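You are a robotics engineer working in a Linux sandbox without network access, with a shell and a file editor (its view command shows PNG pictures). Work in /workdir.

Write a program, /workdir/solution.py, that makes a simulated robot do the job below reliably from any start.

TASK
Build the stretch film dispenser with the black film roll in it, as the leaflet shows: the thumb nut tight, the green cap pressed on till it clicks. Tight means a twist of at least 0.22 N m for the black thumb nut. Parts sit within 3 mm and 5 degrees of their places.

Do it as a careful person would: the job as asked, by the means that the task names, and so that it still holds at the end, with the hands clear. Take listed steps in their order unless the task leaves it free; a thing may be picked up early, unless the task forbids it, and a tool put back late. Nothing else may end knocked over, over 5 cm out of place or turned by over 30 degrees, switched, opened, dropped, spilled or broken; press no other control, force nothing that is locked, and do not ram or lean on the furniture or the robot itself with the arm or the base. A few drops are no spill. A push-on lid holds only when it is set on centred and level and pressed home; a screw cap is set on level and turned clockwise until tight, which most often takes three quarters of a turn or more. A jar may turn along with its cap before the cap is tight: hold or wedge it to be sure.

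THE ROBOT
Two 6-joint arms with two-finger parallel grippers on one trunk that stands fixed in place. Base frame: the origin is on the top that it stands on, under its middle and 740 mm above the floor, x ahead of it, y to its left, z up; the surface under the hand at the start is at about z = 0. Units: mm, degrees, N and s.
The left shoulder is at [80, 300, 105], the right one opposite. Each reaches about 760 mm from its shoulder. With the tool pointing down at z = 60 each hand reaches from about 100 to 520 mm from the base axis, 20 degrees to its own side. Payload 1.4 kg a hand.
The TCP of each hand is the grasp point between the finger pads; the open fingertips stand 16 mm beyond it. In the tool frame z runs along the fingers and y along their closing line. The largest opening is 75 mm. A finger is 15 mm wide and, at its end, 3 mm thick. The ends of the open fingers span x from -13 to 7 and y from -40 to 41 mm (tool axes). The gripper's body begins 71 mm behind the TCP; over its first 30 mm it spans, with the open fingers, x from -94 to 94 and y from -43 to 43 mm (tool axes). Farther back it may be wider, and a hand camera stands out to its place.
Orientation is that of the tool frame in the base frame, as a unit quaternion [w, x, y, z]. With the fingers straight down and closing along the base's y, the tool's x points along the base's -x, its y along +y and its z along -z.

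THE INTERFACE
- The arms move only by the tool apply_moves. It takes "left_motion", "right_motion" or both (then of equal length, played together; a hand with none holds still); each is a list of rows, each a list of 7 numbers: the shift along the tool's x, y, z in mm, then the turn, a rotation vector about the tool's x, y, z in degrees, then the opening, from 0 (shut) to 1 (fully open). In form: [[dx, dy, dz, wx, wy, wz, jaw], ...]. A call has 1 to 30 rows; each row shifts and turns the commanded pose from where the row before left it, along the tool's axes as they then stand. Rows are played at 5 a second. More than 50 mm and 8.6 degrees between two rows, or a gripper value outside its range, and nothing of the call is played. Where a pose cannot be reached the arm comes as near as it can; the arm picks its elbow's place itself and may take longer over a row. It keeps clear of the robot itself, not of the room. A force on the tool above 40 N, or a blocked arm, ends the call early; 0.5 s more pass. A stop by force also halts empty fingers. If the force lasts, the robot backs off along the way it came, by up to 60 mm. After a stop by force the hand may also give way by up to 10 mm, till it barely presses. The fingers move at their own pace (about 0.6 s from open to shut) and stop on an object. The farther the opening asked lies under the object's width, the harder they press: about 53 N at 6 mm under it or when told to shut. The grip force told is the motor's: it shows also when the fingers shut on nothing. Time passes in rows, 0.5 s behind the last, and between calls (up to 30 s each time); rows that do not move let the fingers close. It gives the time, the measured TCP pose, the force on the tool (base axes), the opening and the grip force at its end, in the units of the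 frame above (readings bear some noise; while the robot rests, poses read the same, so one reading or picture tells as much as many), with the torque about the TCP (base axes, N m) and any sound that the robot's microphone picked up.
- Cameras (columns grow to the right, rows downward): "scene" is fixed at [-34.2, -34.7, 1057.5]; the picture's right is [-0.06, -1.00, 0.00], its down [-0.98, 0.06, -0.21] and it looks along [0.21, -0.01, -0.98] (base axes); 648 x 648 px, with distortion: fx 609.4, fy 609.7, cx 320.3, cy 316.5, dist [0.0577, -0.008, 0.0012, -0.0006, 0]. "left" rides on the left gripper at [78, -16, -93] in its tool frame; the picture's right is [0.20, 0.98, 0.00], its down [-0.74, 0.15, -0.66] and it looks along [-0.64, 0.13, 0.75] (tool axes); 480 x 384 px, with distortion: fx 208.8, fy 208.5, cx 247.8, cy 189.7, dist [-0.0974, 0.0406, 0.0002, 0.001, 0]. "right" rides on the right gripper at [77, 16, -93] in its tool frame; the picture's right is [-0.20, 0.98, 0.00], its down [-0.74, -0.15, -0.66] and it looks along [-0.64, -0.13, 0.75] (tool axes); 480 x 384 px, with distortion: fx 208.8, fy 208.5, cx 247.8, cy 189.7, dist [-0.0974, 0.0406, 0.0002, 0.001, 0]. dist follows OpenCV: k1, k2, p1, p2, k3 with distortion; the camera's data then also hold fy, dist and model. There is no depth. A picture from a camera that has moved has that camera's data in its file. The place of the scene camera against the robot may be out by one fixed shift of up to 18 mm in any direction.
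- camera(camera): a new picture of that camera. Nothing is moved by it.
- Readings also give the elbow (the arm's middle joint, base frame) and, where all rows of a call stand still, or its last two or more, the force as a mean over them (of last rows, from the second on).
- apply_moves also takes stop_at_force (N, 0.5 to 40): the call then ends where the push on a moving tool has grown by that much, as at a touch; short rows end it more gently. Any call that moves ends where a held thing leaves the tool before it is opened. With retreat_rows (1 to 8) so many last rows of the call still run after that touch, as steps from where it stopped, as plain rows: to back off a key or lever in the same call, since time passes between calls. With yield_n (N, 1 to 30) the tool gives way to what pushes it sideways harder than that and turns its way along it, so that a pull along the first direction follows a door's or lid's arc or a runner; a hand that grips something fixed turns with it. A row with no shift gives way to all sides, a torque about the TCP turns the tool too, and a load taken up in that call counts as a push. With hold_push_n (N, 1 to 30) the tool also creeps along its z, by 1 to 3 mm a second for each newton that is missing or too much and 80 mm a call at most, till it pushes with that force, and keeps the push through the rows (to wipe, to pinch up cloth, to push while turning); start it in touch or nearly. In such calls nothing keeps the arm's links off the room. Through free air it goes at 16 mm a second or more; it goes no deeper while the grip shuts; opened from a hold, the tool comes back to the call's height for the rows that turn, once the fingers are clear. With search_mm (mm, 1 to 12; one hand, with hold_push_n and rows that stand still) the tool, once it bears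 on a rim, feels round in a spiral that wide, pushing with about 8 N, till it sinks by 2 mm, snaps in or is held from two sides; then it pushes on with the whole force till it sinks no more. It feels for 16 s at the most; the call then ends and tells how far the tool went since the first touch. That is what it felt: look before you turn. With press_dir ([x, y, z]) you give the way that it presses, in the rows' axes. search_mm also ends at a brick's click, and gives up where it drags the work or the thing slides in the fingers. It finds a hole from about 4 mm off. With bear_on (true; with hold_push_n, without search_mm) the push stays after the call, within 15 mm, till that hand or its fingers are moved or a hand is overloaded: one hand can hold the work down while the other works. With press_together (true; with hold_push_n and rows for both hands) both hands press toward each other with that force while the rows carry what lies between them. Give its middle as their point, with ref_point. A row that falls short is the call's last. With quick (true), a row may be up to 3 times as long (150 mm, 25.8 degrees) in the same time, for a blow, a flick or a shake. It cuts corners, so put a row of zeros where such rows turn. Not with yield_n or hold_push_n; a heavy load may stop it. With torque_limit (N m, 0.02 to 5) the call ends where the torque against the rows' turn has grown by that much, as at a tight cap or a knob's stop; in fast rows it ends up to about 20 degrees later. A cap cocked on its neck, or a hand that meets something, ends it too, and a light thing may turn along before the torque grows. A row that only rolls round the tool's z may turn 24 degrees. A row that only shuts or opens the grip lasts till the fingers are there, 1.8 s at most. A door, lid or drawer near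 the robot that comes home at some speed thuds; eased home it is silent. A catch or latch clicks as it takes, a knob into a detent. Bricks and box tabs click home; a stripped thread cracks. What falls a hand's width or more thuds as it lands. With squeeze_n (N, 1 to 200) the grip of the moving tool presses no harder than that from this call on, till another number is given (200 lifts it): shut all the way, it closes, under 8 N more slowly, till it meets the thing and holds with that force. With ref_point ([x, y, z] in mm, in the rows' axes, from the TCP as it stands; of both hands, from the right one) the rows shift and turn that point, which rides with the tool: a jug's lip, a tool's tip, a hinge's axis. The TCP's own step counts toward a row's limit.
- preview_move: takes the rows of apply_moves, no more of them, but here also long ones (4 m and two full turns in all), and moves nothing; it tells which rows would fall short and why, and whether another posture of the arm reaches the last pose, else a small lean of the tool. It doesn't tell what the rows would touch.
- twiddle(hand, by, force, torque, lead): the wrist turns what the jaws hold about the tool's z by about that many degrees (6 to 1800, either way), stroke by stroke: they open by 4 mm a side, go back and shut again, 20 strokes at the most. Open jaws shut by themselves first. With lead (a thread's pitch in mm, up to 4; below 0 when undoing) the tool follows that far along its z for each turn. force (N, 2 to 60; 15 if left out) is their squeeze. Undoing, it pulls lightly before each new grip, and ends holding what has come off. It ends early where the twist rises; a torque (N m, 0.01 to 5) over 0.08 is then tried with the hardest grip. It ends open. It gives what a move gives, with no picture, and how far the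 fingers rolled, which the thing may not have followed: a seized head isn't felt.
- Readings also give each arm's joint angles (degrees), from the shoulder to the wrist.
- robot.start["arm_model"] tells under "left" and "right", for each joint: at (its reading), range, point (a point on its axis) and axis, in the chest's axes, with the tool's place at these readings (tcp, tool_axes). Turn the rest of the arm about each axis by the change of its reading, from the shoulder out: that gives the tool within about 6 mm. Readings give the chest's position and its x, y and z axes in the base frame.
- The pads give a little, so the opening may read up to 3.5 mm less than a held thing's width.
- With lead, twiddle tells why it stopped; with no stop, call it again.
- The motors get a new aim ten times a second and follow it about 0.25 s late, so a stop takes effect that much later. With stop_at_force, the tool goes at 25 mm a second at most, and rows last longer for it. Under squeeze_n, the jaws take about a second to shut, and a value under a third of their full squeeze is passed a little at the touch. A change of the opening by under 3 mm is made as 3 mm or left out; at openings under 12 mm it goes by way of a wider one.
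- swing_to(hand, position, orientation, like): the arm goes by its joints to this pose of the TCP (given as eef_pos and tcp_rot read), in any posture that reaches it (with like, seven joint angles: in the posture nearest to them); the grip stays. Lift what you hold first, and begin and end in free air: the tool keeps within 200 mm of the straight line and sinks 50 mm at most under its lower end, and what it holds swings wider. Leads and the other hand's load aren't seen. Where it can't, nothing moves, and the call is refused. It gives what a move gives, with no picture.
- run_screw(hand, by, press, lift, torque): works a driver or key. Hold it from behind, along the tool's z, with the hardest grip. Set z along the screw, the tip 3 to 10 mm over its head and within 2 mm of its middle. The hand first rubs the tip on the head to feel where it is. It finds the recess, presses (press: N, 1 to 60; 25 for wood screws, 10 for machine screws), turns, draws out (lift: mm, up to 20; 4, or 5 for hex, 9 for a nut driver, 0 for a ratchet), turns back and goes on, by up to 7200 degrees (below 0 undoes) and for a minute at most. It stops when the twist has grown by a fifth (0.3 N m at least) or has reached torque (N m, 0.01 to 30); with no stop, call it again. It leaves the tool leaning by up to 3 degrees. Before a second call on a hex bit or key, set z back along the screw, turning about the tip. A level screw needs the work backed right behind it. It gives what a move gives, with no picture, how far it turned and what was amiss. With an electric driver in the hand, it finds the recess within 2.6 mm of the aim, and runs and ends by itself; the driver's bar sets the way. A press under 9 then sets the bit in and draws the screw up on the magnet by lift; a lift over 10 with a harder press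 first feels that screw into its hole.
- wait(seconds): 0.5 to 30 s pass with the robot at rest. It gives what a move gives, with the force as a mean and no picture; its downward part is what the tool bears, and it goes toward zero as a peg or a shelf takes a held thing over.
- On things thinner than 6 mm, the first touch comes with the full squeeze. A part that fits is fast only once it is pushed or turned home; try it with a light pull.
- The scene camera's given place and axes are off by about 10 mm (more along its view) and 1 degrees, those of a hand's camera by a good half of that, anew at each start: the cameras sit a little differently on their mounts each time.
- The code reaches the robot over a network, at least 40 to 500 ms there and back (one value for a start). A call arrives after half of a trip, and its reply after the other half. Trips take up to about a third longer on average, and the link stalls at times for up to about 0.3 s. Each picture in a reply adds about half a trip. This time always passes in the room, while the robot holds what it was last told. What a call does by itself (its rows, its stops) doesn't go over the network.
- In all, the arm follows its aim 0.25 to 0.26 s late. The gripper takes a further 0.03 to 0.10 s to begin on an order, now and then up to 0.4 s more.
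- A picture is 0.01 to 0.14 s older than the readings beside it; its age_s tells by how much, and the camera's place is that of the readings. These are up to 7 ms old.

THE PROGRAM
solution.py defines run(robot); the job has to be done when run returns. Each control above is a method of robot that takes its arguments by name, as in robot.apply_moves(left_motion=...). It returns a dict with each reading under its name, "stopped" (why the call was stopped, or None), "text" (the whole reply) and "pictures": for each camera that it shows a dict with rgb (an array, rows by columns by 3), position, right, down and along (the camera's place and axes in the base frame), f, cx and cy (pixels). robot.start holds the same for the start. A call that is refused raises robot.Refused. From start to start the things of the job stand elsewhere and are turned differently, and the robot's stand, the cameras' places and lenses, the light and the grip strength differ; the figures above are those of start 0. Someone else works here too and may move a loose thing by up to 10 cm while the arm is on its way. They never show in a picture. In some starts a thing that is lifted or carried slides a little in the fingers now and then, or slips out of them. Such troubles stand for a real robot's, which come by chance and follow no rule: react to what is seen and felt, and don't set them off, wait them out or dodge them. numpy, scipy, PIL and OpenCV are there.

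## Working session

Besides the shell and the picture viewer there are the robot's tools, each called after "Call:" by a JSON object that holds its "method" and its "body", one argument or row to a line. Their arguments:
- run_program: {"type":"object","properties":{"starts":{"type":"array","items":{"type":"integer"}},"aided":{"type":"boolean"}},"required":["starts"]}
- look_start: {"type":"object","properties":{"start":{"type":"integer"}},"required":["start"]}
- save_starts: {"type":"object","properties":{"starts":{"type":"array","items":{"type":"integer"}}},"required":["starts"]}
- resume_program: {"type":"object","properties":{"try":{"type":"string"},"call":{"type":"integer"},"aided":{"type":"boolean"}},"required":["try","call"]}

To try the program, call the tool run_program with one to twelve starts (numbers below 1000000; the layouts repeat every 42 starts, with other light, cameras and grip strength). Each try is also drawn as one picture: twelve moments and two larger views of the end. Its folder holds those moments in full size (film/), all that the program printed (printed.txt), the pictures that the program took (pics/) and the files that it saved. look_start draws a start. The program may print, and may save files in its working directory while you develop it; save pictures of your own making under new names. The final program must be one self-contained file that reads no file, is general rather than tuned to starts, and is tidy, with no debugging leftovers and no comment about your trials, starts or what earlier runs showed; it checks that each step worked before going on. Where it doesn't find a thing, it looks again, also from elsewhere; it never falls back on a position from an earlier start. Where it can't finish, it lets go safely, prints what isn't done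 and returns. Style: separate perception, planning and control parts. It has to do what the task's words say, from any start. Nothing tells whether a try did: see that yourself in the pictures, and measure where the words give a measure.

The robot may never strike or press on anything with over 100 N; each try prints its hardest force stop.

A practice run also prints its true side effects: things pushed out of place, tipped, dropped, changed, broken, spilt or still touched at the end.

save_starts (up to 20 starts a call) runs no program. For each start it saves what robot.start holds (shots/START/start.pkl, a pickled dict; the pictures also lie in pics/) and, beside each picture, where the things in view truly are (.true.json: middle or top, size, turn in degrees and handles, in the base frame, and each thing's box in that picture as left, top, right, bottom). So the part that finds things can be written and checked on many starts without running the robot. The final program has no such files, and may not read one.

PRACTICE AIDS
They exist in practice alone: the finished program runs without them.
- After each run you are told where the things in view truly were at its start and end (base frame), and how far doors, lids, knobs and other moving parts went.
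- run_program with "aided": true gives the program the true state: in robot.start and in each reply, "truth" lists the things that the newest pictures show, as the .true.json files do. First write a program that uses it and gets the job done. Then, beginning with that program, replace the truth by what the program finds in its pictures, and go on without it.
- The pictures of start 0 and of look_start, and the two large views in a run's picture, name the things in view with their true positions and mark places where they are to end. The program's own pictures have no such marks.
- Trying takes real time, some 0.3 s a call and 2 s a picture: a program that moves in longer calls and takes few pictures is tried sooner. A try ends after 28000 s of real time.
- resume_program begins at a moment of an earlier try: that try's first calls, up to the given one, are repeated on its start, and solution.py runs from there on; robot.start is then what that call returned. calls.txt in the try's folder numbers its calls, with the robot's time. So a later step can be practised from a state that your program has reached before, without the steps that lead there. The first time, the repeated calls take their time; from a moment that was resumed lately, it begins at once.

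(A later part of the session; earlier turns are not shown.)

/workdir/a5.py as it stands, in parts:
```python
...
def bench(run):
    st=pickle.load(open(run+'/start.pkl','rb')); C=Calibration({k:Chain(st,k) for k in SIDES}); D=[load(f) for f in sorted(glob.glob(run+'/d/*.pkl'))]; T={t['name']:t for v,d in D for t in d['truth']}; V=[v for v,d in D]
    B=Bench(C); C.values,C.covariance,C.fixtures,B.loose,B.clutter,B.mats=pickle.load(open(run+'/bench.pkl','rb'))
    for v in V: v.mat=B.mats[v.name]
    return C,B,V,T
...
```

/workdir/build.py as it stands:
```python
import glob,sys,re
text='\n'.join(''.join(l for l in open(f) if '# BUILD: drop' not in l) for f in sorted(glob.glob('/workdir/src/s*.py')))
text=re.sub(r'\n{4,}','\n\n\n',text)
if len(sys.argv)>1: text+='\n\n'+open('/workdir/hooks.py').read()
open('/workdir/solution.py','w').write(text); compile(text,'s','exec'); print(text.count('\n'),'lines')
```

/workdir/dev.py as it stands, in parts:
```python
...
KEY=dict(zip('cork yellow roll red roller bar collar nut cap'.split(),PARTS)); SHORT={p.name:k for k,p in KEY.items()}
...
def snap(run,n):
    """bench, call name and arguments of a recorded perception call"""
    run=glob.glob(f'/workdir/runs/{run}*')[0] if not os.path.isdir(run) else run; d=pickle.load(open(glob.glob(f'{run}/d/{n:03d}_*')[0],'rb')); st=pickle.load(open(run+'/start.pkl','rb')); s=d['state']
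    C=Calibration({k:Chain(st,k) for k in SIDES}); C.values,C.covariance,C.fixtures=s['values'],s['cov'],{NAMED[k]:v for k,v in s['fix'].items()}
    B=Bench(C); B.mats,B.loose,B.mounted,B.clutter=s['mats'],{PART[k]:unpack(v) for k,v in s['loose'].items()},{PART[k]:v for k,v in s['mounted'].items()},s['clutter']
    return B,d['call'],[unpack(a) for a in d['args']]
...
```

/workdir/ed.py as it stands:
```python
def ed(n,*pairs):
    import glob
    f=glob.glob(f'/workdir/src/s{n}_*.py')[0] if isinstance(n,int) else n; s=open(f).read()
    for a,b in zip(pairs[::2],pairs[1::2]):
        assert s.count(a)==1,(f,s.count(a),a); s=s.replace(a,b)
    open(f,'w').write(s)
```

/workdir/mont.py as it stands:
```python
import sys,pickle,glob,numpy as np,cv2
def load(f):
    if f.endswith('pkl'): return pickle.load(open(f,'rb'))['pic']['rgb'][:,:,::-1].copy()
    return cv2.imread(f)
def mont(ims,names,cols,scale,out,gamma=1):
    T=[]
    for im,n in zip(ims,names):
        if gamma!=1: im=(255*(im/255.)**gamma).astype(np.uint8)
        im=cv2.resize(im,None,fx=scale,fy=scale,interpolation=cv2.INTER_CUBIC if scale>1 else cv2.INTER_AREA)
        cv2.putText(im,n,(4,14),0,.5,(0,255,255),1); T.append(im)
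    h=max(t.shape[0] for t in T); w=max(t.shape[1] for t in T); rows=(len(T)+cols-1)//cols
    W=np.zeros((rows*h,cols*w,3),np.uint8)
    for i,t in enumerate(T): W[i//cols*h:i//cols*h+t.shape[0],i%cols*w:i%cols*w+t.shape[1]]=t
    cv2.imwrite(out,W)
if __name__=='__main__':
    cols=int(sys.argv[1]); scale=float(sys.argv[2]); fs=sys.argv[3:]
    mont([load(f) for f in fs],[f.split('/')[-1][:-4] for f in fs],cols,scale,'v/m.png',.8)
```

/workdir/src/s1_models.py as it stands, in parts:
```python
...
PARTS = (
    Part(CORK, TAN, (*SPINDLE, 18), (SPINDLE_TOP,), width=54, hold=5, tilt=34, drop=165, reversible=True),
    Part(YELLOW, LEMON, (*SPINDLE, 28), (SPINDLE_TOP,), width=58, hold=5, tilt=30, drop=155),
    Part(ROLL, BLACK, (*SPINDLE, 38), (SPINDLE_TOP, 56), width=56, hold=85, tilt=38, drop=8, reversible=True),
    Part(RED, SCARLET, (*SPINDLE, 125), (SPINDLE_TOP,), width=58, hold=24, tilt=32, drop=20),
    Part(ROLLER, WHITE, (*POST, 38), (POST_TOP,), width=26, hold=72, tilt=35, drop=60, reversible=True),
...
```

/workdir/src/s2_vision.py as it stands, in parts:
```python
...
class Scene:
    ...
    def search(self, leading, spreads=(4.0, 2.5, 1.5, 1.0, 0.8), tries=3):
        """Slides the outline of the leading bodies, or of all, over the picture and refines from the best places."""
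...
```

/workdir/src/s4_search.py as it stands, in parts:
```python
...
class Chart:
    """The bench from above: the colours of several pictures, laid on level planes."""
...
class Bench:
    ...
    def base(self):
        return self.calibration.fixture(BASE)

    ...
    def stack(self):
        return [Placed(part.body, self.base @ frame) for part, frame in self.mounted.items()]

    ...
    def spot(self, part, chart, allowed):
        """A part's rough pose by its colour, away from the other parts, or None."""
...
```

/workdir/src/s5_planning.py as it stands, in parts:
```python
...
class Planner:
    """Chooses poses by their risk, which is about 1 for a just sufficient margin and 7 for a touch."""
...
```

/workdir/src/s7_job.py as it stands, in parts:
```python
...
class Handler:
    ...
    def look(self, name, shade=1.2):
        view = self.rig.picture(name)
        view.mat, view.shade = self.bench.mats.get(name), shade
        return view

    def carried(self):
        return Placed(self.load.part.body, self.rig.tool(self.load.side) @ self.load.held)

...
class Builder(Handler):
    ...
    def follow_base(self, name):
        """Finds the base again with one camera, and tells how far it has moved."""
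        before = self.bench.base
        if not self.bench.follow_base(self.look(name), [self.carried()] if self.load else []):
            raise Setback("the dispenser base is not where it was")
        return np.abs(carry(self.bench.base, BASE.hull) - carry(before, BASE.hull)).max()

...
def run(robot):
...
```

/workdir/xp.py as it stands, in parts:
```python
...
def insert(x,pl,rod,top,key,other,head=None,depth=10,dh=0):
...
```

```bash
cd /workdir; cat src/s2* src/s3*
```

```text
from s1_models import *  # BUILD: drop

# ======================================================================================
# Perception: pictures and the fitting of bodies to them
# ======================================================================================


# What is read of one arm: the tool's pose, the joint angles and the opening.
Stance = namedtuple("Stance", "frame joints gap")


def grown(mask, border):
    return cv2.dilate(mask, cv2.getStructuringElement(cv2.MORPH_ELLIPSE, (2 * border + 1,) * 2))


class View:
    """One picture, its lens, and the camera's pose as told. Points are in the camera's frame."""

    def __init__(self, name, picture, stance):
        self.name, self.stance = name, stance
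        self.rgb = np.asarray(picture["rgb"], np.float32)
        self.size = np.array(self.rgb.shape[1::-1])
        self.focal = np.array([picture["f"], picture.get("fy", picture["f"])], float)
        self.centre = np.array([picture["cx"], picture["cy"]], float)
        self.distortion = np.array(picture.get("dist", np.zeros(5)), float)
        axes = np.column_stack([picture["right"], picture["down"], picture["along"]])
        self.told = pose(picture["position"], Rotation.from_matrix(axes).as_matrix())
        self.covered = np.zeros(self.rgb.shape[:2], np.uint8)
        self.mat, self.shade, self.painted = None, 0.0, {}

    @property
    def open_handed(self):
        return self.name in self.stance and self.stance[self.name].gap > 70

    def project(self, points):
        depth = np.maximum(points[..., 2], 1e-3)
        x, y = np.clip(points[..., 0] / depth, -2, 2), np.clip(points[..., 1] / depth, -2, 2)
        k1, k2, p1, p2, k3 = self.distortion
        r2 = x * x + y * y
        gain = 1 + r2 * (k1 + r2 * (k2 + r2 * k3))
        bent = np.stack([x * gain + 2 * p1 * x * y + p2 * (r2 + 2 * x * x),
                         y * gain + 2 * p2 * x * y + p1 * (r2 + 2 * y * y)], axis=-1)
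        return bent * self.focal + self.centre

    def shows(self, pixels, border=3, covered=True):
        """Which pixels lie in the picture and not behind the robot."""
        inside = ((pixels >= border) & (pixels <= self.size - 1 - border)).all(-1)
        return inside & (self.at(self.covered, pixels) == 0) if covered else inside

    def at(self, image, pixels):
        index = np.clip(np.rint(pixels), 0, self.size - 1).astype(int)
        return image[index[..., 1], index[..., 0]]

    def silhouette(self, hulls=(), spheres=(), border=0):
        """A mask of convex hulls of points and of spheres, grown by some pixels."""
        mask = np.zeros_like(self.covered)
        for hull in hulls:
            points = np.linspace(hull[:, None], hull[None], 4).reshape(-1, 3)
            points = points[points[:, 2] > 5]
            if len(points):
                cv2.fillConvexPoly(mask, cv2.convexHull(np.rint(self.project(points)).astype(np.int32)), 1)
        for *centre, radius in spheres:
            if centre[2] > radius + 50:
                pixel = self.project(np.array(centre)).astype(int).tolist()
                cv2.circle(mask, pixel, int(radius / centre[2] * self.focal[0]), 1, -1)
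        return grown(mask, border)

    @cached_property
    def tones(self):
        red, green, blue = np.moveaxis(np.log(cv2.GaussianBlur(self.rgb, (0, 0), 0.7) + 8), -1, 0)
        return np.dstack([red - green, blue - green, green])

    def likeness(self, colour):
        """For each pixel, from 0 to 1, how well it has a colour, which the hand's shade may have darkened."""
        if colour not in self.painted:
            tones, softness = self.tones - self.mat, np.float32([0.06, 0.06, 0.2])
            windows = np.float32(np.subtract(colour, ((0, 0), (0, 0), (self.shade, 0))))
            inside = [np.minimum(tones - window[:, 0], window[:, 1] - tones) / softness for window in windows]
            self.painted[colour] = np.clip(np.min(inside, axis=-1).max(0) + 0.5, 0, 1)
        return self.painted[colour]

    def sketch(self):
        """A copy that shows nothing but where the colours of the board and of the base are."""
        sketch = copy(self)
        sketch.rgb = 40 + 120 * np.dstack([self.likeness(TAN), 0 * self.covered, self.likeness(BLUE)])
        return sketch

    def outline(self, frame, edges):
        """Pixels of a body's edge samples and their normals toward the inside."""
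        points = carry(frame, edges.points)
        pixels = self.project(points)
        along = unit(self.project(points + 0.1 * edges.along @ frame[:3, :3].T) - pixels)
        normals = along[..., ::-1] * (1, -1)
        inward = self.project(points + 0.1 * edges.inward @ frame[:3, :3].T) - pixels
        return pixels, normals * np.where((inward * normals).sum(-1) < 0, -1, 1)[..., None]

    def strengths(self, pixels, normals, tints, reach):
        """Offsets along the normals, and how much of an edge of the wanted tint lies at each."""
        offsets = np.arange(-reach - 1, reach + 1.01, 0.5)
        total = 0
        for aside in (-1.5, -0.5, 0.5, 1.5):
            places = (pixels + aside * normals[:, ::-1] * (1, -1))[:, None] + offsets[:, None] * normals[:, None]
            places = places.astype(np.float32)
            total = total + cv2.remap(self.rgb, places[..., 0], places[..., 1], cv2.INTER_CUBIC,
                                      borderMode=cv2.BORDER_REPLICATE) / 4
        slope = (total[:, 4:] - total[:, :-4] + total[:, 3:-1] - total[:, 1:-3]) / 3
        slope /= 2 * np.sqrt(np.maximum(total.mean(1, keepdims=True), 0) + 10)
        tinted = np.maximum((slope * tints[:, None]).sum(2), 0)
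        return offsets[2:-2], np.where(tints.any(1)[:, None], tinted, np.linalg.norm(slope, axis=2))

    def agreement(self, pixels, normals, edges, shifts):
        """How well edge samples meet the picture's edges when they are all shifted alike, for many shifts."""
        smooth = cv2.GaussianBlur(np.sqrt(self.rgb + 10), (0, 0), 1.3)
        slopes = np.stack([cv2.Sobel(smooth, -1, 1, 0), cv2.Sobel(smooth, -1, 0, 1)], axis=-1) / 8
        total = np.zeros(shifts.shape[:-1])
        for pixel, normal, tint, weight in zip(pixels, normals, edges.tint, edges.weight):
            across = self.at(slopes, pixel + shifts) @ normal
            total += weight * np.clip(across @ tint if tint.any() else np.linalg.norm(across, axis=-1), -0.2, 0.6)
        return total

    def nearest_edges(self, pixels, normals, tints, spread):
        """For each sample, the offset and the strength of the likeliest edge within about spread pixels."""
        offsets, strength = self.strengths(pixels, normals, tints, int(2 * spread + 2))
        left, middle, right = strength[:, :-2], strength[:, 1:-1], strength[:, 2:]
        peaks = middle * ((middle >= left) & (middle >= right))
        best = (np.sqrt(peaks) * np.exp(-0.5 * (offsets[1:-1] / (1.8 * spread)) ** 2)).argmax(1)
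        left, middle, right, peak = (a[np.arange(len(best)), best] for a in (left, middle, right, peaks))
        refined = np.clip(0.25 * (right - left) / np.maximum(2 * middle - left - right, 1e-6), -0.5, 0.5)
        return offsets[1:-1][best] + refined, peak


# The fitted values, their covariance and how well they explain the picture;
# per body, the number of samples that met an edge, and of all its visible samples.
Fit = namedtuple("Fit", "values covariance merit met count")


class Scene:
    """Bodies to be laid on the edges of one picture.

    place(values) gives the poses of the bodies, then of the blockers, in the camera's frame.
    mean and covariance are what is known of the values beforehand.
    """

    SAMPLE_PIXELS = 5.0
    EDGE_NOISE = 0.55
    FAINT_EDGE = 0.45

    def __init__(self, view, bodies, blockers, place, mean, covariance):
        self.view, self.bodies, self.blockers, self.place = view, bodies, blockers, place
        self.mean, self.covariance = mean, covariance
        self.prior = np.linalg.inv(covariance)

    def visible(self, frames, number):
        """The edge samples of one body that nothing hides, and their pixels and normals."""
        view, body, frame = self.view, self.bodies[number], frames[number]
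        eye = inverse(frame)[:3, 3]
        edges = body.edges(eye, self.SAMPLE_PIXELS * np.linalg.norm(eye) / view.focal[0])
        pixels, normals = view.outline(frame, edges)
        points = carry(frame, edges.points)
        keep = view.shows(pixels, covered=not isinstance(body, Fingers)) & (points[:, 2] > 20)
        for other, (blocker, place) in enumerate(zip(self.bodies + self.blockers, frames)):
            if other != number:
                local = inverse(place)
                margin = 1.5 * np.linalg.norm(local[:3, 3]) / view.focal[0]
                keep &= ~blocker.hides(local[:3, 3], carry(local, points), margin)
        return Edges(*(column[keep] for column in edges)), pixels[keep], normals[keep]

    def samples(self, values):
        """All visible samples: their edges, pixels, normals and bodies, and how their pixels follow the values."""
        frames = self.place(values)
        edges, pixels, normals = zip(*(self.visible(frames, number) for number in range(len(self.bodies))))
        owner = np.concatenate([np.full(len(own), number) for number, own in enumerate(pixels)])
        pixels = np.concatenate(pixels)
        moved = np.array([np.concatenate([carry(frame, own.points) for frame, own in zip(self.place(nudged), edges)])
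                          for nudged in values + 0.01 * np.eye(len(values))])
        slopes = 100 * (self.view.project(moved) - pixels).transpose(1, 2, 0)
        return joined(edges), pixels, np.concatenate(normals), owner, slopes

    def refine(self, values, spreads=(2.5, 1.5, 1.0, 0.8)):
        """Moves the values till the samples lie on the nearest edges."""
        information, merit, met, count = self.prior, 0.0, np.zeros(len(self.bodies)), np.zeros(len(self.bodies))
        for spread in spreads:
            edges, pixels, normals, owner, slopes = self.samples(values)
            if len(pixels) == 0:
                break
            offsets, strength = self.view.nearest_edges(pixels, normals, edges.tint, spread)
            jacobian = (slopes * normals[:, :, None]).sum(1)
            trust = edges.weight * np.minimum(strength / self.FAINT_EDGE, 1) ** 2
            step, pull = np.zeros(len(values)), self.prior @ (self.mean - values)
            for scale in (2.0, 1.2, 0.8, 0.6, 0.5):
                weight = trust / (1 + ((offsets - jacobian @ step) / (scale * spread)) ** 2) / self.EDGE_NOISE ** 2
                information = self.prior + jacobian.T @ (jacobian * weight[:, None])
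                step = np.linalg.solve(information, jacobian.T @ (weight * offsets) + pull)
            values = values + step
            misses = np.abs(offsets - jacobian @ step)
            met = np.bincount(owner, edges.weight * (misses < 0.8) * (strength > self.FAINT_EDGE / 2), len(self.bodies))
            count = np.bincount(owner, edges.weight, len(self.bodies))
            surprise = (values - self.mean) @ self.prior @ (values - self.mean)
            merit = (trust * np.exp(-2 * misses ** 2) - 0.3 * edges.weight).sum() - 0.3 * surprise
        return Fit(values, np.linalg.inv(information), merit, met, count)

    def search(self, leading, spreads=(4.0, 2.5, 1.5, 1.0, 0.8), tries=3):
        """Slides the outline of the leading bodies, or of all, over the picture and refines from the best places."""
        edges, pixels, normals, owner, slopes = self.samples(self.mean)
        slid = owner < (leading or len(self.bodies))
        edges, pixels, normals, slopes = Edges(*(column[slid] for column in edges)), pixels[slid], normals[slid], slopes[slid]
        if len(pixels) < 6:
            return self.refine(self.mean)
        middle = slopes.mean(0)
        doubt = middle @ self.covariance @ middle.T
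        reach = np.clip(3 * np.sqrt(np.diag(doubt)), 3, 70).astype(int)
        shifts = np.mgrid[-reach[0]:reach[0] + 1:1.5, -reach[1]:reach[1] + 1:1.5].transpose(1, 2, 0)
        agreement = self.view.agreement(pixels, normals, edges, shifts)
        peaks = np.argwhere(agreement == ndimage.maximum_filter(agreement, 5))
        peaks = sorted(map(tuple, peaks), key=lambda peak: -agreement[peak])[:tries]
        starts = [self.mean + self.covariance @ middle.T @ np.linalg.solve(doubt, shifts[peak]) for peak in peaks]
        fits = [self.refine(start, spreads) for start in starts] + [self.refine(self.mean, spreads[1:])]
        return max(fits, key=lambda fit: fit.merit)
from s2_vision import *  # BUILD: drop

# ======================================================================================
# Perception: where the hands, the cameras and the fixtures truly are
# ======================================================================================

SIDES = ("left", "right")


@dataclass(eq=False)
class Placed:
    """A body at a pose.

    Each column of doubt is one standard deviation of that pose, as a twist in the body's own frame.
    support tells, from 0 to 1, how well the pictures bear the pose out.
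    """

    body: Body
    frame: np.ndarray
    doubt: np.ndarray = field(default_factory=lambda: np.zeros((6, 0)))
    support: float = 0.0

    @property
    def position(self):
        return self.frame[:3, 3]

    @property
    def axis(self):
        return self.frame[:3, 2]

    @property
    def middle(self):
        return carry(self.frame, (0, 0, self.body.height / 2))

    @property
    def lean(self):
        return angle_between(self.axis, UP)

    def twists(self, shifts, turns):
        """Columns of doubt for shifts and for turns through the middle, both given as vectors in the base frame."""
        lever, rotation = -self.body.height / 2 * UP, self.frame[:3, :3]
        columns = [np.r_[shift, 0, 0, 0] for shift in shifts @ rotation if shift.any()]
        columns += [np.r_[np.cross(np.radians(angle), lever), angle] for angle in turns @ rotation if angle.any()]
        return np.array(columns).T

    def doubted(self, shifts, turns):
        """The thing with these doubts along the base's axes and about them."""
        return replace(self, doubt=self.twists(np.diag(shifts), np.diag(turns)))

    def seen_from(self, eye):
        """The thing with added doubt in what one picture tells badly: its distance and its lean toward the eye."""
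        sight = unit([self.middle - eye])
        return replace(self, doubt=np.c_[self.doubt, self.twists(2 * sight, 2.5 * unit(np.cross(sight, UP)))])

    def upright(self):
        lowest = carry(self.frame, self.body.hull)[:, 2].min()
        return replace(self, frame=pose((*self.middle[:2], lowest), turn(bearing(self.frame[:, 0]) * UP)))

    def flipped(self):
        return replace(self, frame=self.frame @ twist([0, 0, self.body.height, 180, 0, 0]))

    def aside(self, places):
        """How far places on the bench lie outside the thing's outline."""
        outline = cv2.convexHull(np.float32(np.round(carry(self.frame, self.body.hull)[:, :2], 2)))[:, 0]
        return Prism(outline, -1e6, 1e6).distance(np.insert(np.asarray(places, float)[..., :2], 2, 0, axis=-1))

    def hulls(self, camera, items=None):
        """The corners of the body's solids, or of other items of it, in a camera's frame."""
        frame = inverse(camera) @ self.frame
        return [carry(frame, item.hull()) for item in (self.body.solids if items is None else items)]


class Calibration:
    """A Kalman filter over the errors of the arms and cameras and over the places of the two fixtures.

    An arm's errors are an offset of each joint, the sag of the three pitch joints and a shift of its foot.
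    """

    ARM = [1.5, 1.5, 1.5, 2.5, 2.5, 3.0] + [1.5, 0.8, 0.8] + [2.0, 2.0, 3.0]
    HAND_CAMERA = [4, 4, 7, 0.45, 0.45, 0.45]
    PRIOR = {"left arm": ARM, "right arm": ARM, "left": HAND_CAMERA, "right": HAND_CAMERA,
             "scene": [14, 14, 18, 0.9, 0.9, 0.9], BASE.name: [15, 15, 4], BOARD.name: [15, 15, 4]}
    TREMOR = [0.9, 0.9, 0.9, 0.2, 0.2, 0.2]
    SEAT_TREMOR = [0.15, 0.15, 0.3, 0.05, 0.05, 0.05]
    HAND_MASS_CENTRE = (-44, 0, -110)

    def __init__(self, chains):
        self.chains = chains
        ends = np.cumsum([len(doubts) for doubts in self.PRIOR.values()])
        self.index = {name: np.arange(end - len(doubts), end) for (name, doubts), end in zip(self.PRIOR.items(), ends)}
        self.values = np.zeros(ends[-1])
        self.covariance = np.diag(np.concatenate(list(self.PRIOR.values())) ** 2.0)
        self.fixtures = {}

    def twin(self):
        twin = copy(self)
        twin.values, twin.covariance, twin.fixtures = self.values.copy(), self.covariance.copy(), dict(self.fixtures)
        return twin

    def arm_error(self, side, joints, values=None):
        """The motion that takes the tool from where it is read to where it is."""
        errors = (self.values if values is None else values)[self.index[side + " arm"]]
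        read, points, axes = self.chains[side].forward(joints)
        arms = carry(read, self.HAND_MASS_CENTRE) - points[1:4]
        levers = (arms[:, 0] * axes[1:4, 1] - arms[:, 1] * axes[1:4, 0]) / 300
        sag = np.r_[0, errors[6:9] * levers, 0, 0]
        return shifted(self.chains[side].forward(joints + errors[:6] + sag)[0], errors[9:]) @ inverse(read)

    def tool(self, side, stance):
        return self.arm_error(side, stance[side].joints) @ stance[side].frame

    def reading(self, side, frame):
        """What the tool's pose reads when it truly is at a pose."""
        read = frame
        for _ in range(3):
            read = inverse(self.arm_error(side, self.chains[side].solve(read))) @ frame
        return read

    def seat(self, name, values=None):
        """How a camera sits askew on its mount."""
        return twist((self.values if values is None else values)[self.index[name]])

    def camera(self, view, values=None):
        told = view.told @ self.seat(view.name, values)
        return self.arm_error(view.name, view.stance[view.name].joints, values) @ told if view.name in SIDES else told

    def fixture(self, body, values=None):
        x, y, yaw = (self.values if values is None else values)[self.index[body.name]]
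        return self.fixtures[body] @ twist([x, y, 0, 0, 0, yaw])

    def set_fixture(self, body, frame):
        """Starts a fixture's estimate afresh."""
        rows = self.index[body.name]
        self.fixtures[body] = frame
        self.values[rows] = self.covariance[rows] = self.covariance[:, rows] = 0
        self.loosen(body, self.PRIOR[body.name])

    def loosen(self, body, doubts):
        """Allows for a fixture having been shifted and turned."""
        rows = self.index[body.name]
        self.covariance[rows, rows] += np.square(doubts)

    def cover(self, view, depth=np.inf):
        """Marks where the robot hides things in a picture that lie at some depth."""
        world, hulls, spheres = inverse(self.camera(view)), [], [MAST]
        for side, stance in view.stance.items():
            tool = self.tool(side, view.stance)
            fingers = [carry(world @ tool, hull) for hull in Fingers(stance.gap).hulls()]
            spheres += link_beads(self.chains[side], stance.joints)
            if side != view.name:
                fingers = [hull for hull in fingers if 60 < hull[:, 2].mean() < depth]
                spheres.append(carried_beads(tool, hand_beads(side, round(stance.gap))[1]))
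            hulls += fingers
        spheres = carried_beads(world, np.concatenate(spheres) + (0, 0, 0, 6))
        view.covered = view.silhouette(hulls, spheres[spheres[:, 2] < depth + 20], 3 if depth == np.inf else 2)

    def fit(self, view, things=(), blockers=(), fixtures=None, fingers=False, on_base=False):
        """Sets up the fit of things, fixtures and fingers to one picture. on_base: the things go with the base."""
        fixtures = list(self.fixtures if fixtures is None else fixtures)
        return PictureFit(self, view, list(things), list(blockers), fixtures, fingers, on_base)

    def calibrate(self, views, blockers, needed=None):
        """Learns from pictures of the fixtures, the most telling first. Tells how many show the needed ones."""
        def plain(view):
            return (view.likeness(BLUE) + view.likeness(TAN)).sum() / view.focal[0] ** 2

        pending = sorted(views, key=lambda view: (view.name in SIDES, -plain(view)))
        for least in (0.7, 0.55):
            for view in list(pending):
                self.cover(view)
                fit = self.fit(view, blockers=blockers, fingers=view.open_handed).search_by_colour()
                share, count = fit.support(*(needed or fit.fixtures))
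                if share > least and count > 30:
                    self.adopt(fit)
                    pending.remove(view)
        return len(views) - len(pending)

    def adopt(self, fitted):
        """Takes over what a fit tells about the robot and the fixtures."""
        known, count = fitted.known, len(fitted.known)
        before = self.covariance[np.ix_(known, known)]
        gain = np.linalg.solve(before, self.covariance[known]).T
        self.values += gain @ (fitted.result.values[:count] - self.values[known])
        self.covariance -= gain @ (before - fitted.result.covariance[:count, :count]) @ gain.T


class PictureFit:
    """The fit of one picture. Its unknowns are some of the calibration's, a tremor, and the things' poses."""

    def __init__(self, calibration, view, things, blockers, fixtures, fingers, on_base):
        self.calibration, self.view, self.things, self.fixtures = calibration, view, things, fixtures
        self.blockers = blockers + [Placed(body, calibration.fixture(body))
                                    for body in calibration.fixtures if body not in fixtures]
        self.fingers = [Fingers(view.stance[view.name].gap)] if fingers else []
        self.anchor = calibration.fixture(BASE) if on_base else None
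        names = [view.name] + [side + " arm" for side in SIDES if side == view.name] + [body.name for body in fixtures]
        self.known = np.concatenate([calibration.index[name] for name in names])
        ends = len(self.known) + 12 + np.cumsum([0] + [thing.doubt.shape[1] for thing in things])
        self.own = [np.arange(first, end) for first, end in zip(ends, ends[1:])]
        doubts = np.r_[calibration.TREMOR, calibration.SEAT_TREMOR, np.ones(ends[-1] - ends[0])]
        self.mean = np.r_[calibration.values[self.known], np.zeros(len(doubts))]
        self.covariance = block_diag(calibration.covariance[np.ix_(self.known, self.known)], np.diag(doubts ** 2))
        self.result = None

    def place(self, values):
        """The poses of the things, the fixtures, the fingers and the blockers in the camera's frame."""
        calibration, view = self.calibration, self.view
        state, tremor = calibration.values.copy(), values[len(self.known):]
        state[self.known] = values[:len(self.known)]
        world = carrier = inverse(calibration.camera(view, state) @ twist(tremor[:6]))
        if self.anchor is not None:
            carrier = world @ calibration.fixture(BASE, state) @ inverse(self.anchor)
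        seated = view.told @ calibration.seat(view.name, state) @ twist(tremor[6:12])
        return ([carrier @ thing.frame @ twist(thing.doubt @ values[own]) for thing, own in zip(self.things, self.own)]
                + [world @ calibration.fixture(body, state) for body in self.fixtures]
                + [inverse(seated) @ view.stance[view.name].frame for _ in self.fingers]
                + [carrier @ thing.frame for thing in self.blockers])

    def scene(self, view):
        fitted = [thing.body for thing in self.things] + self.fixtures + self.fingers
        return Scene(view, fitted, [thing.body for thing in self.blockers], self.place, self.mean, self.covariance)

    def search(self, **options):
        self.result = self.scene(self.view).search(len(self.things) or None, **options)
        return self

    def refine(self):
        self.result = self.scene(self.view).refine(self.mean)
        return self

    def search_by_colour(self):
        """Lays the fixtures on their colours first, which works from far off, and then on their edges."""
        rough = self.scene(self.view.sketch()).search(None, spreads=(12.0, 8.0, 5.0, 3.0, 2.0), tries=2)
        self.result = self.scene(self.view).refine(rough.values, (3.0, 2.0, 1.5, 1.0, 0.8))
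        return self

    def found(self):
        """The first thing as fitted: set against the base if it goes with that, else against the camera."""
        frames, own, result = self.place(self.result.values), self.own[0], self.result
        camera = self.calibration.camera(self.view)
        if self.anchor is not None:
            camera = self.calibration.fixture(BASE) @ inverse(frames[len(self.things) + self.fixtures.index(BASE)])
        doubt = self.things[0].doubt @ np.linalg.cholesky(result.covariance[np.ix_(own, own)])
        return Placed(self.things[0].body, camera @ frames[0], doubt, result.met[0] / max(result.count[0], 12))

    def support(self, *fixtures):
        """The share and the number of some fixtures' edge samples that met an edge."""
        rows = [len(self.things) + self.fixtures.index(body) for body in fixtures]
        met = self.result.met[rows].sum()
        return met / max(self.result.count[rows].sum(), 1), met
```

```bash
cd /workdir; python3 - <<'E'
from ed import ed
ed(7,'''    def follow_base(self, name):
        """Finds the base again with one camera, and tells how far it has moved."""
        before = self.bench.base
        if not self.bench.follow_base(self.look(name), [self.carried()] if self.load else []):
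''','''    def follow_base(self, *cameras):
        """Finds the base again with the first of some cameras that shows it, and tells how far it has moved."""
        before = self.bench.base
        if not any(self.bench.follow_base(self.look(name), [self.carried()]) for name in cameras):
''',
'self.follow_base(self.eyes[1]) < 15','self.follow_base(*self.eyes[::-1]) < 15',
'''        self.surveys = 0
''','''        self.surveys = 0
        self.risk_limit = 2 * Planner.TOUCH
''',
'''        if grasp.cost > 2 * Planner.TOUCH:''','''        if grasp.cost > self.risk_limit:''',
'''            if way.cost > 2 * Planner.TOUCH:''','''            if way.cost > self.risk_limit:''',
'''        for number in range(self.ATTEMPTS):
            try:
''','''        for number in range(self.ATTEMPTS):
            self.risk_limit = max(2, number) * Planner.TOUCH
            try:
''')
ed(4,'share > 0.5 and count > 20','share > 0.5 and count > 15')
E
cat c13.py; cat dev.py; ls runs | tail -20; df -h . | tail -1
```

```text
from dev import *
from multiprocessing import Pool
import re
p=KEY['collar']
W=[BRASS,BRASS+(((0.15,0.45),(-0.4,-0.02),(0.45,2.5)),),BRASS+(((0.15,0.45),(-0.4,0.04),(0.45,2.5)),)]
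def go(run):
    B,call,(views,)=snap(run,1); B.loose={q:t for q,t in snap(run,2)[0].loose.items() if q.width>22}; out=run[5:]
    m=[re.search(r'truth \[ *(\S+) +(\S+) *\]',l) for l in open(run+'/log.txt') if 'examine collar' in l]
    if not m or not m[0]: return out+' no truth'
    true=B.base[:2,3]+[float(x) for x in m[0].groups()]; near=np.linalg.norm(Chart.CELLS-true,axis=-1)<30; ch=Chart(B.calibration,views)
    for w in W:
        q=replace(p,colour=w); a,b=B.spot(q,ch,near),B.spot(q,ch,~near); out+=' | %.2f %.2f'%(a.support if a else 0,b.support if b else 0)
    return out+' '+(str(b.middle[:2].round()) if b else '')
for s in Pool(2).imap(go,[os.path.dirname(f) for q in ('041','046','049') for f in sorted(glob.glob(f'runs/{q}*/log.txt'))]): print(s,flush=True)
# helpers for offline work
import sys,pickle,glob,json,time,os; sys.path.insert(0,'/workdir/src'); sys.path.insert(0,'/workdir')
for _m in sorted(glob.glob('/workdir/src/s*.py')): exec('from %s import *'%os.path.basename(_m)[:-3])
from mont import mont
np.set_printoptions(suppress=True,linewidth=200,precision=2)
KEY=dict(zip('cork yellow roll red roller bar collar nut cap'.split(),PARTS)); SHORT={p.name:k for k,p in KEY.items()}
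def quat(q): return Rotation.from_quat([q[1],q[2],q[3],q[0]]).as_matrix()
def stance_of(r): return {s:Stance(pose(r[s+'_eef_pos'],quat(r[s+'_tcp_rot'])),np.array(r[s+'_joint angles'])[Chain.JOINTS],r[s+'_finger_gap']) for s in SIDES}
def load(fn):
    d=pickle.load(open(fn,'rb')); return View(d['cam'],d['pic'],{k:Stance(*v) for k,v in d['stance'].items()}),d
def draw(f,sc=2,gamma=.7,crop=None):
    v=f.view; im=cv2.resize((255*(v.rgb[:,:,::-1]/255)**gamma).astype(np.uint8),None,fx=sc,fy=sc,interpolation=cv2.INTER_CUBIC)
    e,px,n,own,_=f.scene(v).samples(f.result.values)
    if len(px):
        off,st=v.nearest_edges(px,n,e.tint,.8)
        for p,o,s in zip(px,off,st): cv2.circle(im,tuple(((p+.5)*sc-.5).round().astype(int)),1,(0,255,255) if abs(o)<.8 and s>.22 else (255,0,255),-1)
    return im if crop is None else im[crop[1]*sc:crop[3]*sc,crop[0]*sc:crop[2]*sc]
NAMED={b.name:b for b in [BASE,BOARD]+[p.body for p in PARTS]}; PART={p.name:p for p in PARTS}
def unpack(x):
    k=x[0]
    if k=='view':
        d=x[1]; R=d['told']; v=View(d['name'],dict(rgb=cv2.imdecode(d['png'],1),f=d['focal'][0],fy=d['focal'][1],cx=d['centre'][0],cy=d['centre'][1],dist=d['dist'],right=R[:3,0],down=R[:3,1],along=R[:3,2],position=R[:3,3]),{k:Stance(*s) for k,s in d['stance'].items()}); v.mat=d['mat']; v.shade=d.get('shade',1.2); v.truth=d['truth']; return v
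    if k=='placed': return Placed(NAMED[x[1]],*x[2:])
    if k=='part': return PART[x[1]]
    if k=='list': return [unpack(y) for y in x[1]]
    return x[1]
def snap(run,n):
    """bench, call name and arguments of a recorded perception call"""
    run=glob.glob(f'/workdir/runs/{run}*')[0] if not os.path.isdir(run) else run; d=pickle.load(open(glob.glob(f'{run}/d/{n:03d}_*')[0],'rb')); st=pickle.load(open(run+'/start.pkl','rb')); s=d['state']
    C=Calibration({k:Chain(st,k) for k in SIDES}); C.values,C.covariance,C.fixtures=s['values'],s['cov'],{NAMED[k]:v for k,v in s['fix'].items()}
    B=Bench(C); B.mats,B.loose,B.mounted,B.clutter=s['mats'],{PART[k]:unpack(v) for k,v in s['loose'].items()},{PART[k]:v for k,v in s['mounted'].items()},s['clutter']
    return B,d['call'],[unpack(a) for a in d['args']]
def around(im,f,size=110,sc=2):
    v=f.view; c=v.project(carry(f.place(f.result.values)[0],(0,0,f.things[0].body.height/2))) if f.things else v.size/2; c=np.clip(c,size,v.size-size).astype(int); return im[(c[1]-size)*sc:(c[1]+size)*sc,(c[0]-size)*sc:(c[0]+size)*sc]
047_start77
048_start35
048_start77
049_start43
049_start44
049_start48
049_start51
049_start53
049_start54
049_start55
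049_start57
049_start58
049_start60
049_start61
049_start62
050_start51
050_start55
050_start61
051_start51
051_start55
/dev/vda        252G   12G   70G  15% /
```

```bash
cd /workdir; export OMP_NUM_THREADS=1 OPENBLAS_NUM_THREADS=1; cat > c14.py <<'E'
from dev import *
from multiprocessing import Pool
import re
def go(run):
    B,call,(views,)=snap(run,1); loose=snap(run,2)[0].loose; out=run[5:]
    for k in ('collar','nut','cap'):
        p=KEY[k]; B.loose={q:t for q,t in loose.items() if q.width*q.body.height>p.width*p.body.height}
        m=[re.search(r'truth \[ *(\S+) +(\S+) *\]',l) for l in open(run+'/log.txt') if 'examine '+k in l]
        if not m or not m[0]: out+=' no truth'; continue
        true=B.base[:2,3]+[float(x) for x in m[0].groups()]; near=np.linalg.norm(Chart.CELLS-true,axis=-1)<30
        out+=' || '+k
        for scr in ([],[t for t in B.loose.values() if t.body.height>40]):
            t0=time.time(); ch=Chart(B.calibration,views,scr); t1=time.time()-t0
            a,b=B.spot(p,ch,near),B.spot(p,ch,~near); out+=' | %.2f %.2f'%(a.support if a else 0,b.support if b else 0)
    return out+' %.1fs'%t1
for s in Pool(2).imap(go,[os.path.dirname(f) for q in ('041','046','049') for f in sorted(glob.glob(f'runs/{q}*/log.txt'))]): print(s,flush=True)
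E
timeout 570 python3 c14.py
```

```text
041_start10 || collar | 0.57 0.30 | 0.57 0.30 || nut | 0.76 0.28 | 0.76 0.28 || cap | 0.88 0.00 | 0.88 0.00 0.1s
041_start14 || collar | 0.43 0.28 | 0.43 0.28 || nut | 0.85 0.32 | 0.85 0.32 no truth 0.1s
041_start17 || collar | 0.65 0.32 | 0.65 0.32 || nut | 0.82 0.32 | 0.82 0.32 || cap | 0.62 0.00 | 0.62 0.00 0.1s
041_start21 || collar | 0.78 0.22 | 0.78 0.20 || nut | 0.84 0.31 | 0.84 0.31 || cap | 0.53 0.23 | 0.53 0.23 0.2s
041_start22 || collar | 0.62 0.29 | 0.62 0.29 || nut | 0.86 0.35 | 0.86 0.35 || cap | 0.87 0.00 | 0.87 0.00 0.2s
041_start26 || collar | 0.53 0.33 | 0.53 0.33 || nut | 0.70 0.29 | 0.72 0.29 || cap | 0.88 0.00 | 0.88 0.00 0.2smultiprocessing.pool.RemoteTraceback: 
"""
Traceback (most recent call last):
  File "/workdir/c14.py", line 15, in go
    return out+' %.1fs'%t1
                        ^^
UnboundLocalError: cannot access local variable 't1' where it is not associated with a value
"""

The above exception was the direct cause of the following exception:

Traceback (most recent call last):
  File "/workdir/c14.py", line 16, in <module>
    for s in Pool(2).imap(go,[os.path.dirname(f) for q in ('041','046','049') for f in sorted(glob.glob(f'runs/{q}*/log.txt'))]): print(s,flush=True)
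             ~~~~~~~~~~~~^^^^^^^^^^^^^^^^^^^^^^^^^^^^^^^^^^^^^^^^^^^^^^^^^^^^^^^^^^^^^^^^^^^^^^^^^^^^^^^^^^^^^^^^^^^^^^^^^^^^^^^
UnboundLocalError: cannot access local variable 't1' where it is not associated with a value
```

```bash
cd /workdir; export OMP_NUM_THREADS=1 OPENBLAS_NUM_THREADS=1; sed -i "s/return out+' %.1fs'%t1/return out/; s/('041','046','049')/('046','049')/" c14.py; timeout 570 python3 c14.py
```

```text
046_start14 || collar | 0.50 0.30 | 0.50 0.30 || nut | 0.86 0.34 | 0.86 0.34 || cap | 0.43 0.00 | 0.48 0.00
046_start33 || collar | 0.56 0.29 | 0.56 0.29 || nut | 0.74 0.23 | 0.78 0.22 || cap | 0.82 0.00 | 0.82 0.00
046_start42 || collar | 0.74 0.34 | 0.74 0.34 || nut | 0.83 0.27 | 0.83 0.27 || cap | 0.72 0.00 | 0.72 0.00
046_start45 || collar | 0.69 0.31 | 0.69 0.31 || nut | 0.67 0.35 | 0.70 0.35 || cap | 0.71 0.00 | 0.79 0.00
046_start46 || collar | 0.53 0.31 | 0.53 0.31 || nut | 0.79 0.28 | 0.79 0.28 || cap | 0.84 0.00 | 0.84 0.00
046_start47 || collar | 0.70 0.30 | 0.70 0.30 || nut | 0.71 0.26 | 0.74 0.27 || cap | 0.78 0.00 | 0.84 0.00
046_start50 || collar | 0.55 0.30 | 0.55 0.30 || nut | 0.78 0.28 | 0.78 0.27 || cap | 0.88 0.00 | 0.88 0.00
046_start65 || collar | 0.71 0.33 | 0.71 0.33 || nut | 0.81 0.28 | 0.81 0.28 || cap | 0.68 0.00 | 0.78 0.00
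046_start77 || collar | 0.36 0.30 | 0.55 0.30 || nut | 0.72 0.28 | 0.72 0.28 no truth
046_start79 || collar | 0.39 0.30 | 0.48 0.30 || nut | 0.75 0.35 | 0.75 0.34 || cap | 0.81 0.00 | 0.81 0.00
046_start80 || collar | 0.52 0.30 | 0.52 0.30 || nut | 0.84 0.29 | 0.84 0.29 || cap | 0.89 0.00 | 0.89 0.00
046_start81 || collar | 0.54 0.29 | 0.54 0.29 || nut | 0.75 0.26 | 0.76 0.26 || cap | 0.82 0.00 | 0.84 0.00
049_start43 || collar | 0.74 0.35 | 0.74 0.35 || nut | 0.79 0.27 | 0.79 0.27 || cap | 0.91 0.00 | 0.91 0.00
049_start44 || collar | 0.50 0.33 | 0.54 0.33 || nut | 0.81 0.25 | 0.82 0.25 || cap | 0.88 0.00 | 0.88 0.00
049_start48 || collar | 0.49 0.34 | 0.52 0.34 || nut | 0.74 0.30 | 0.74 0.28 || cap | 0.82 0.00 | 0.82 0.00
049_start51 || collar | 0.61 0.35 | 0.61 0.35 || nut | 0.82 0.27 | 0.82 0.25 || cap | 0.91 0.00 | 0.91 0.00
049_start53 || collar | 0.58 0.34 | 0.58 0.34 || nut | 0.81 0.26 | 0.81 0.26 || cap | 0.85 0.00 | 0.85 0.00
049_start54 || collar | 0.57 0.28 | 0.57 0.28 || nut | 0.68 0.36 | 0.68 0.36 || cap | 0.58 0.00 | 0.58 0.00
049_start55 || collar | 0.83 0.34 | 0.83 0.34 || nut | 0.69 0.29 | 0.75 0.29 || cap | 0.83 0.00 | 0.83 0.00
049_start57 || collar | 0.68 0.27 | 0.68 0.27 || nut | 0.68 0.15 | 0.78 0.15 || cap | 0.82 0.00 | 0.86 0.00
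049_start58 || collar | 0.59 0.29 | 0.59 0.29 || nut | 0.87 0.27 | 0.87 0.24 || cap | 0.90 0.00 | 0.90 0.00
049_start60 || collar | 0.59 0.39 | 0.61 0.41 || nut | 0.74 0.25 | 0.74 0.25 || cap | 0.80 0.00 | 0.82 0.00
049_start61 || collar | 0.44 0.37 | 0.44 0.37 || nut | 0.82 0.30 | 0.82 0.30 || cap | 0.62 0.00 | 0.62 0.00
049_start62 || collar | 0.57 0.28 | 0.57 0.28 || nut | 0.46 0.26 | 0.49 0.26 || cap | 0.65 0.20 | 0.65 0.24
```

```bash
cd /workdir; python3 - <<'E'
from ed import ed
ed(4,'''        chart = Chart(self.calibration, views, self.stack())
        self.loose = {}
        for part in sorted(PARTS, key=lambda part: -part.width * part.body.height):
            found = None if part in self.mounted else self.spot(part, chart, self.in_reach)
            if found:
''','''        self.loose = {}
        for part in sorted(set(PARTS) - set(self.mounted), key=lambda part: -part.width * part.body.height):
            screens = self.stack() + [thing for thing in self.loose.values() if thing.body.height > 40]
            found = self.spot(part, Chart(self.calibration, views, screens), self.in_reach)
            if found:
''')
E
python3 - <<'E'
import sys; sys.path.insert(0,'/workdir')
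from dev import *
print([(p.name,p.width*p.body.height) for p in PARTS])
E
python3 build.py dev; cp -r src keep/src_v3
```

```text
[('cork brake disc', 540), ('yellow core plug', 1624), ('black film roll', 5880), ('red core plug', 2088), ('white guide roller', 3198), ('bridge bar', 280), ('brass collar', 257.4), ('black thumb nut', 788.0), ('green end cap', 306)]
2302 lines
```

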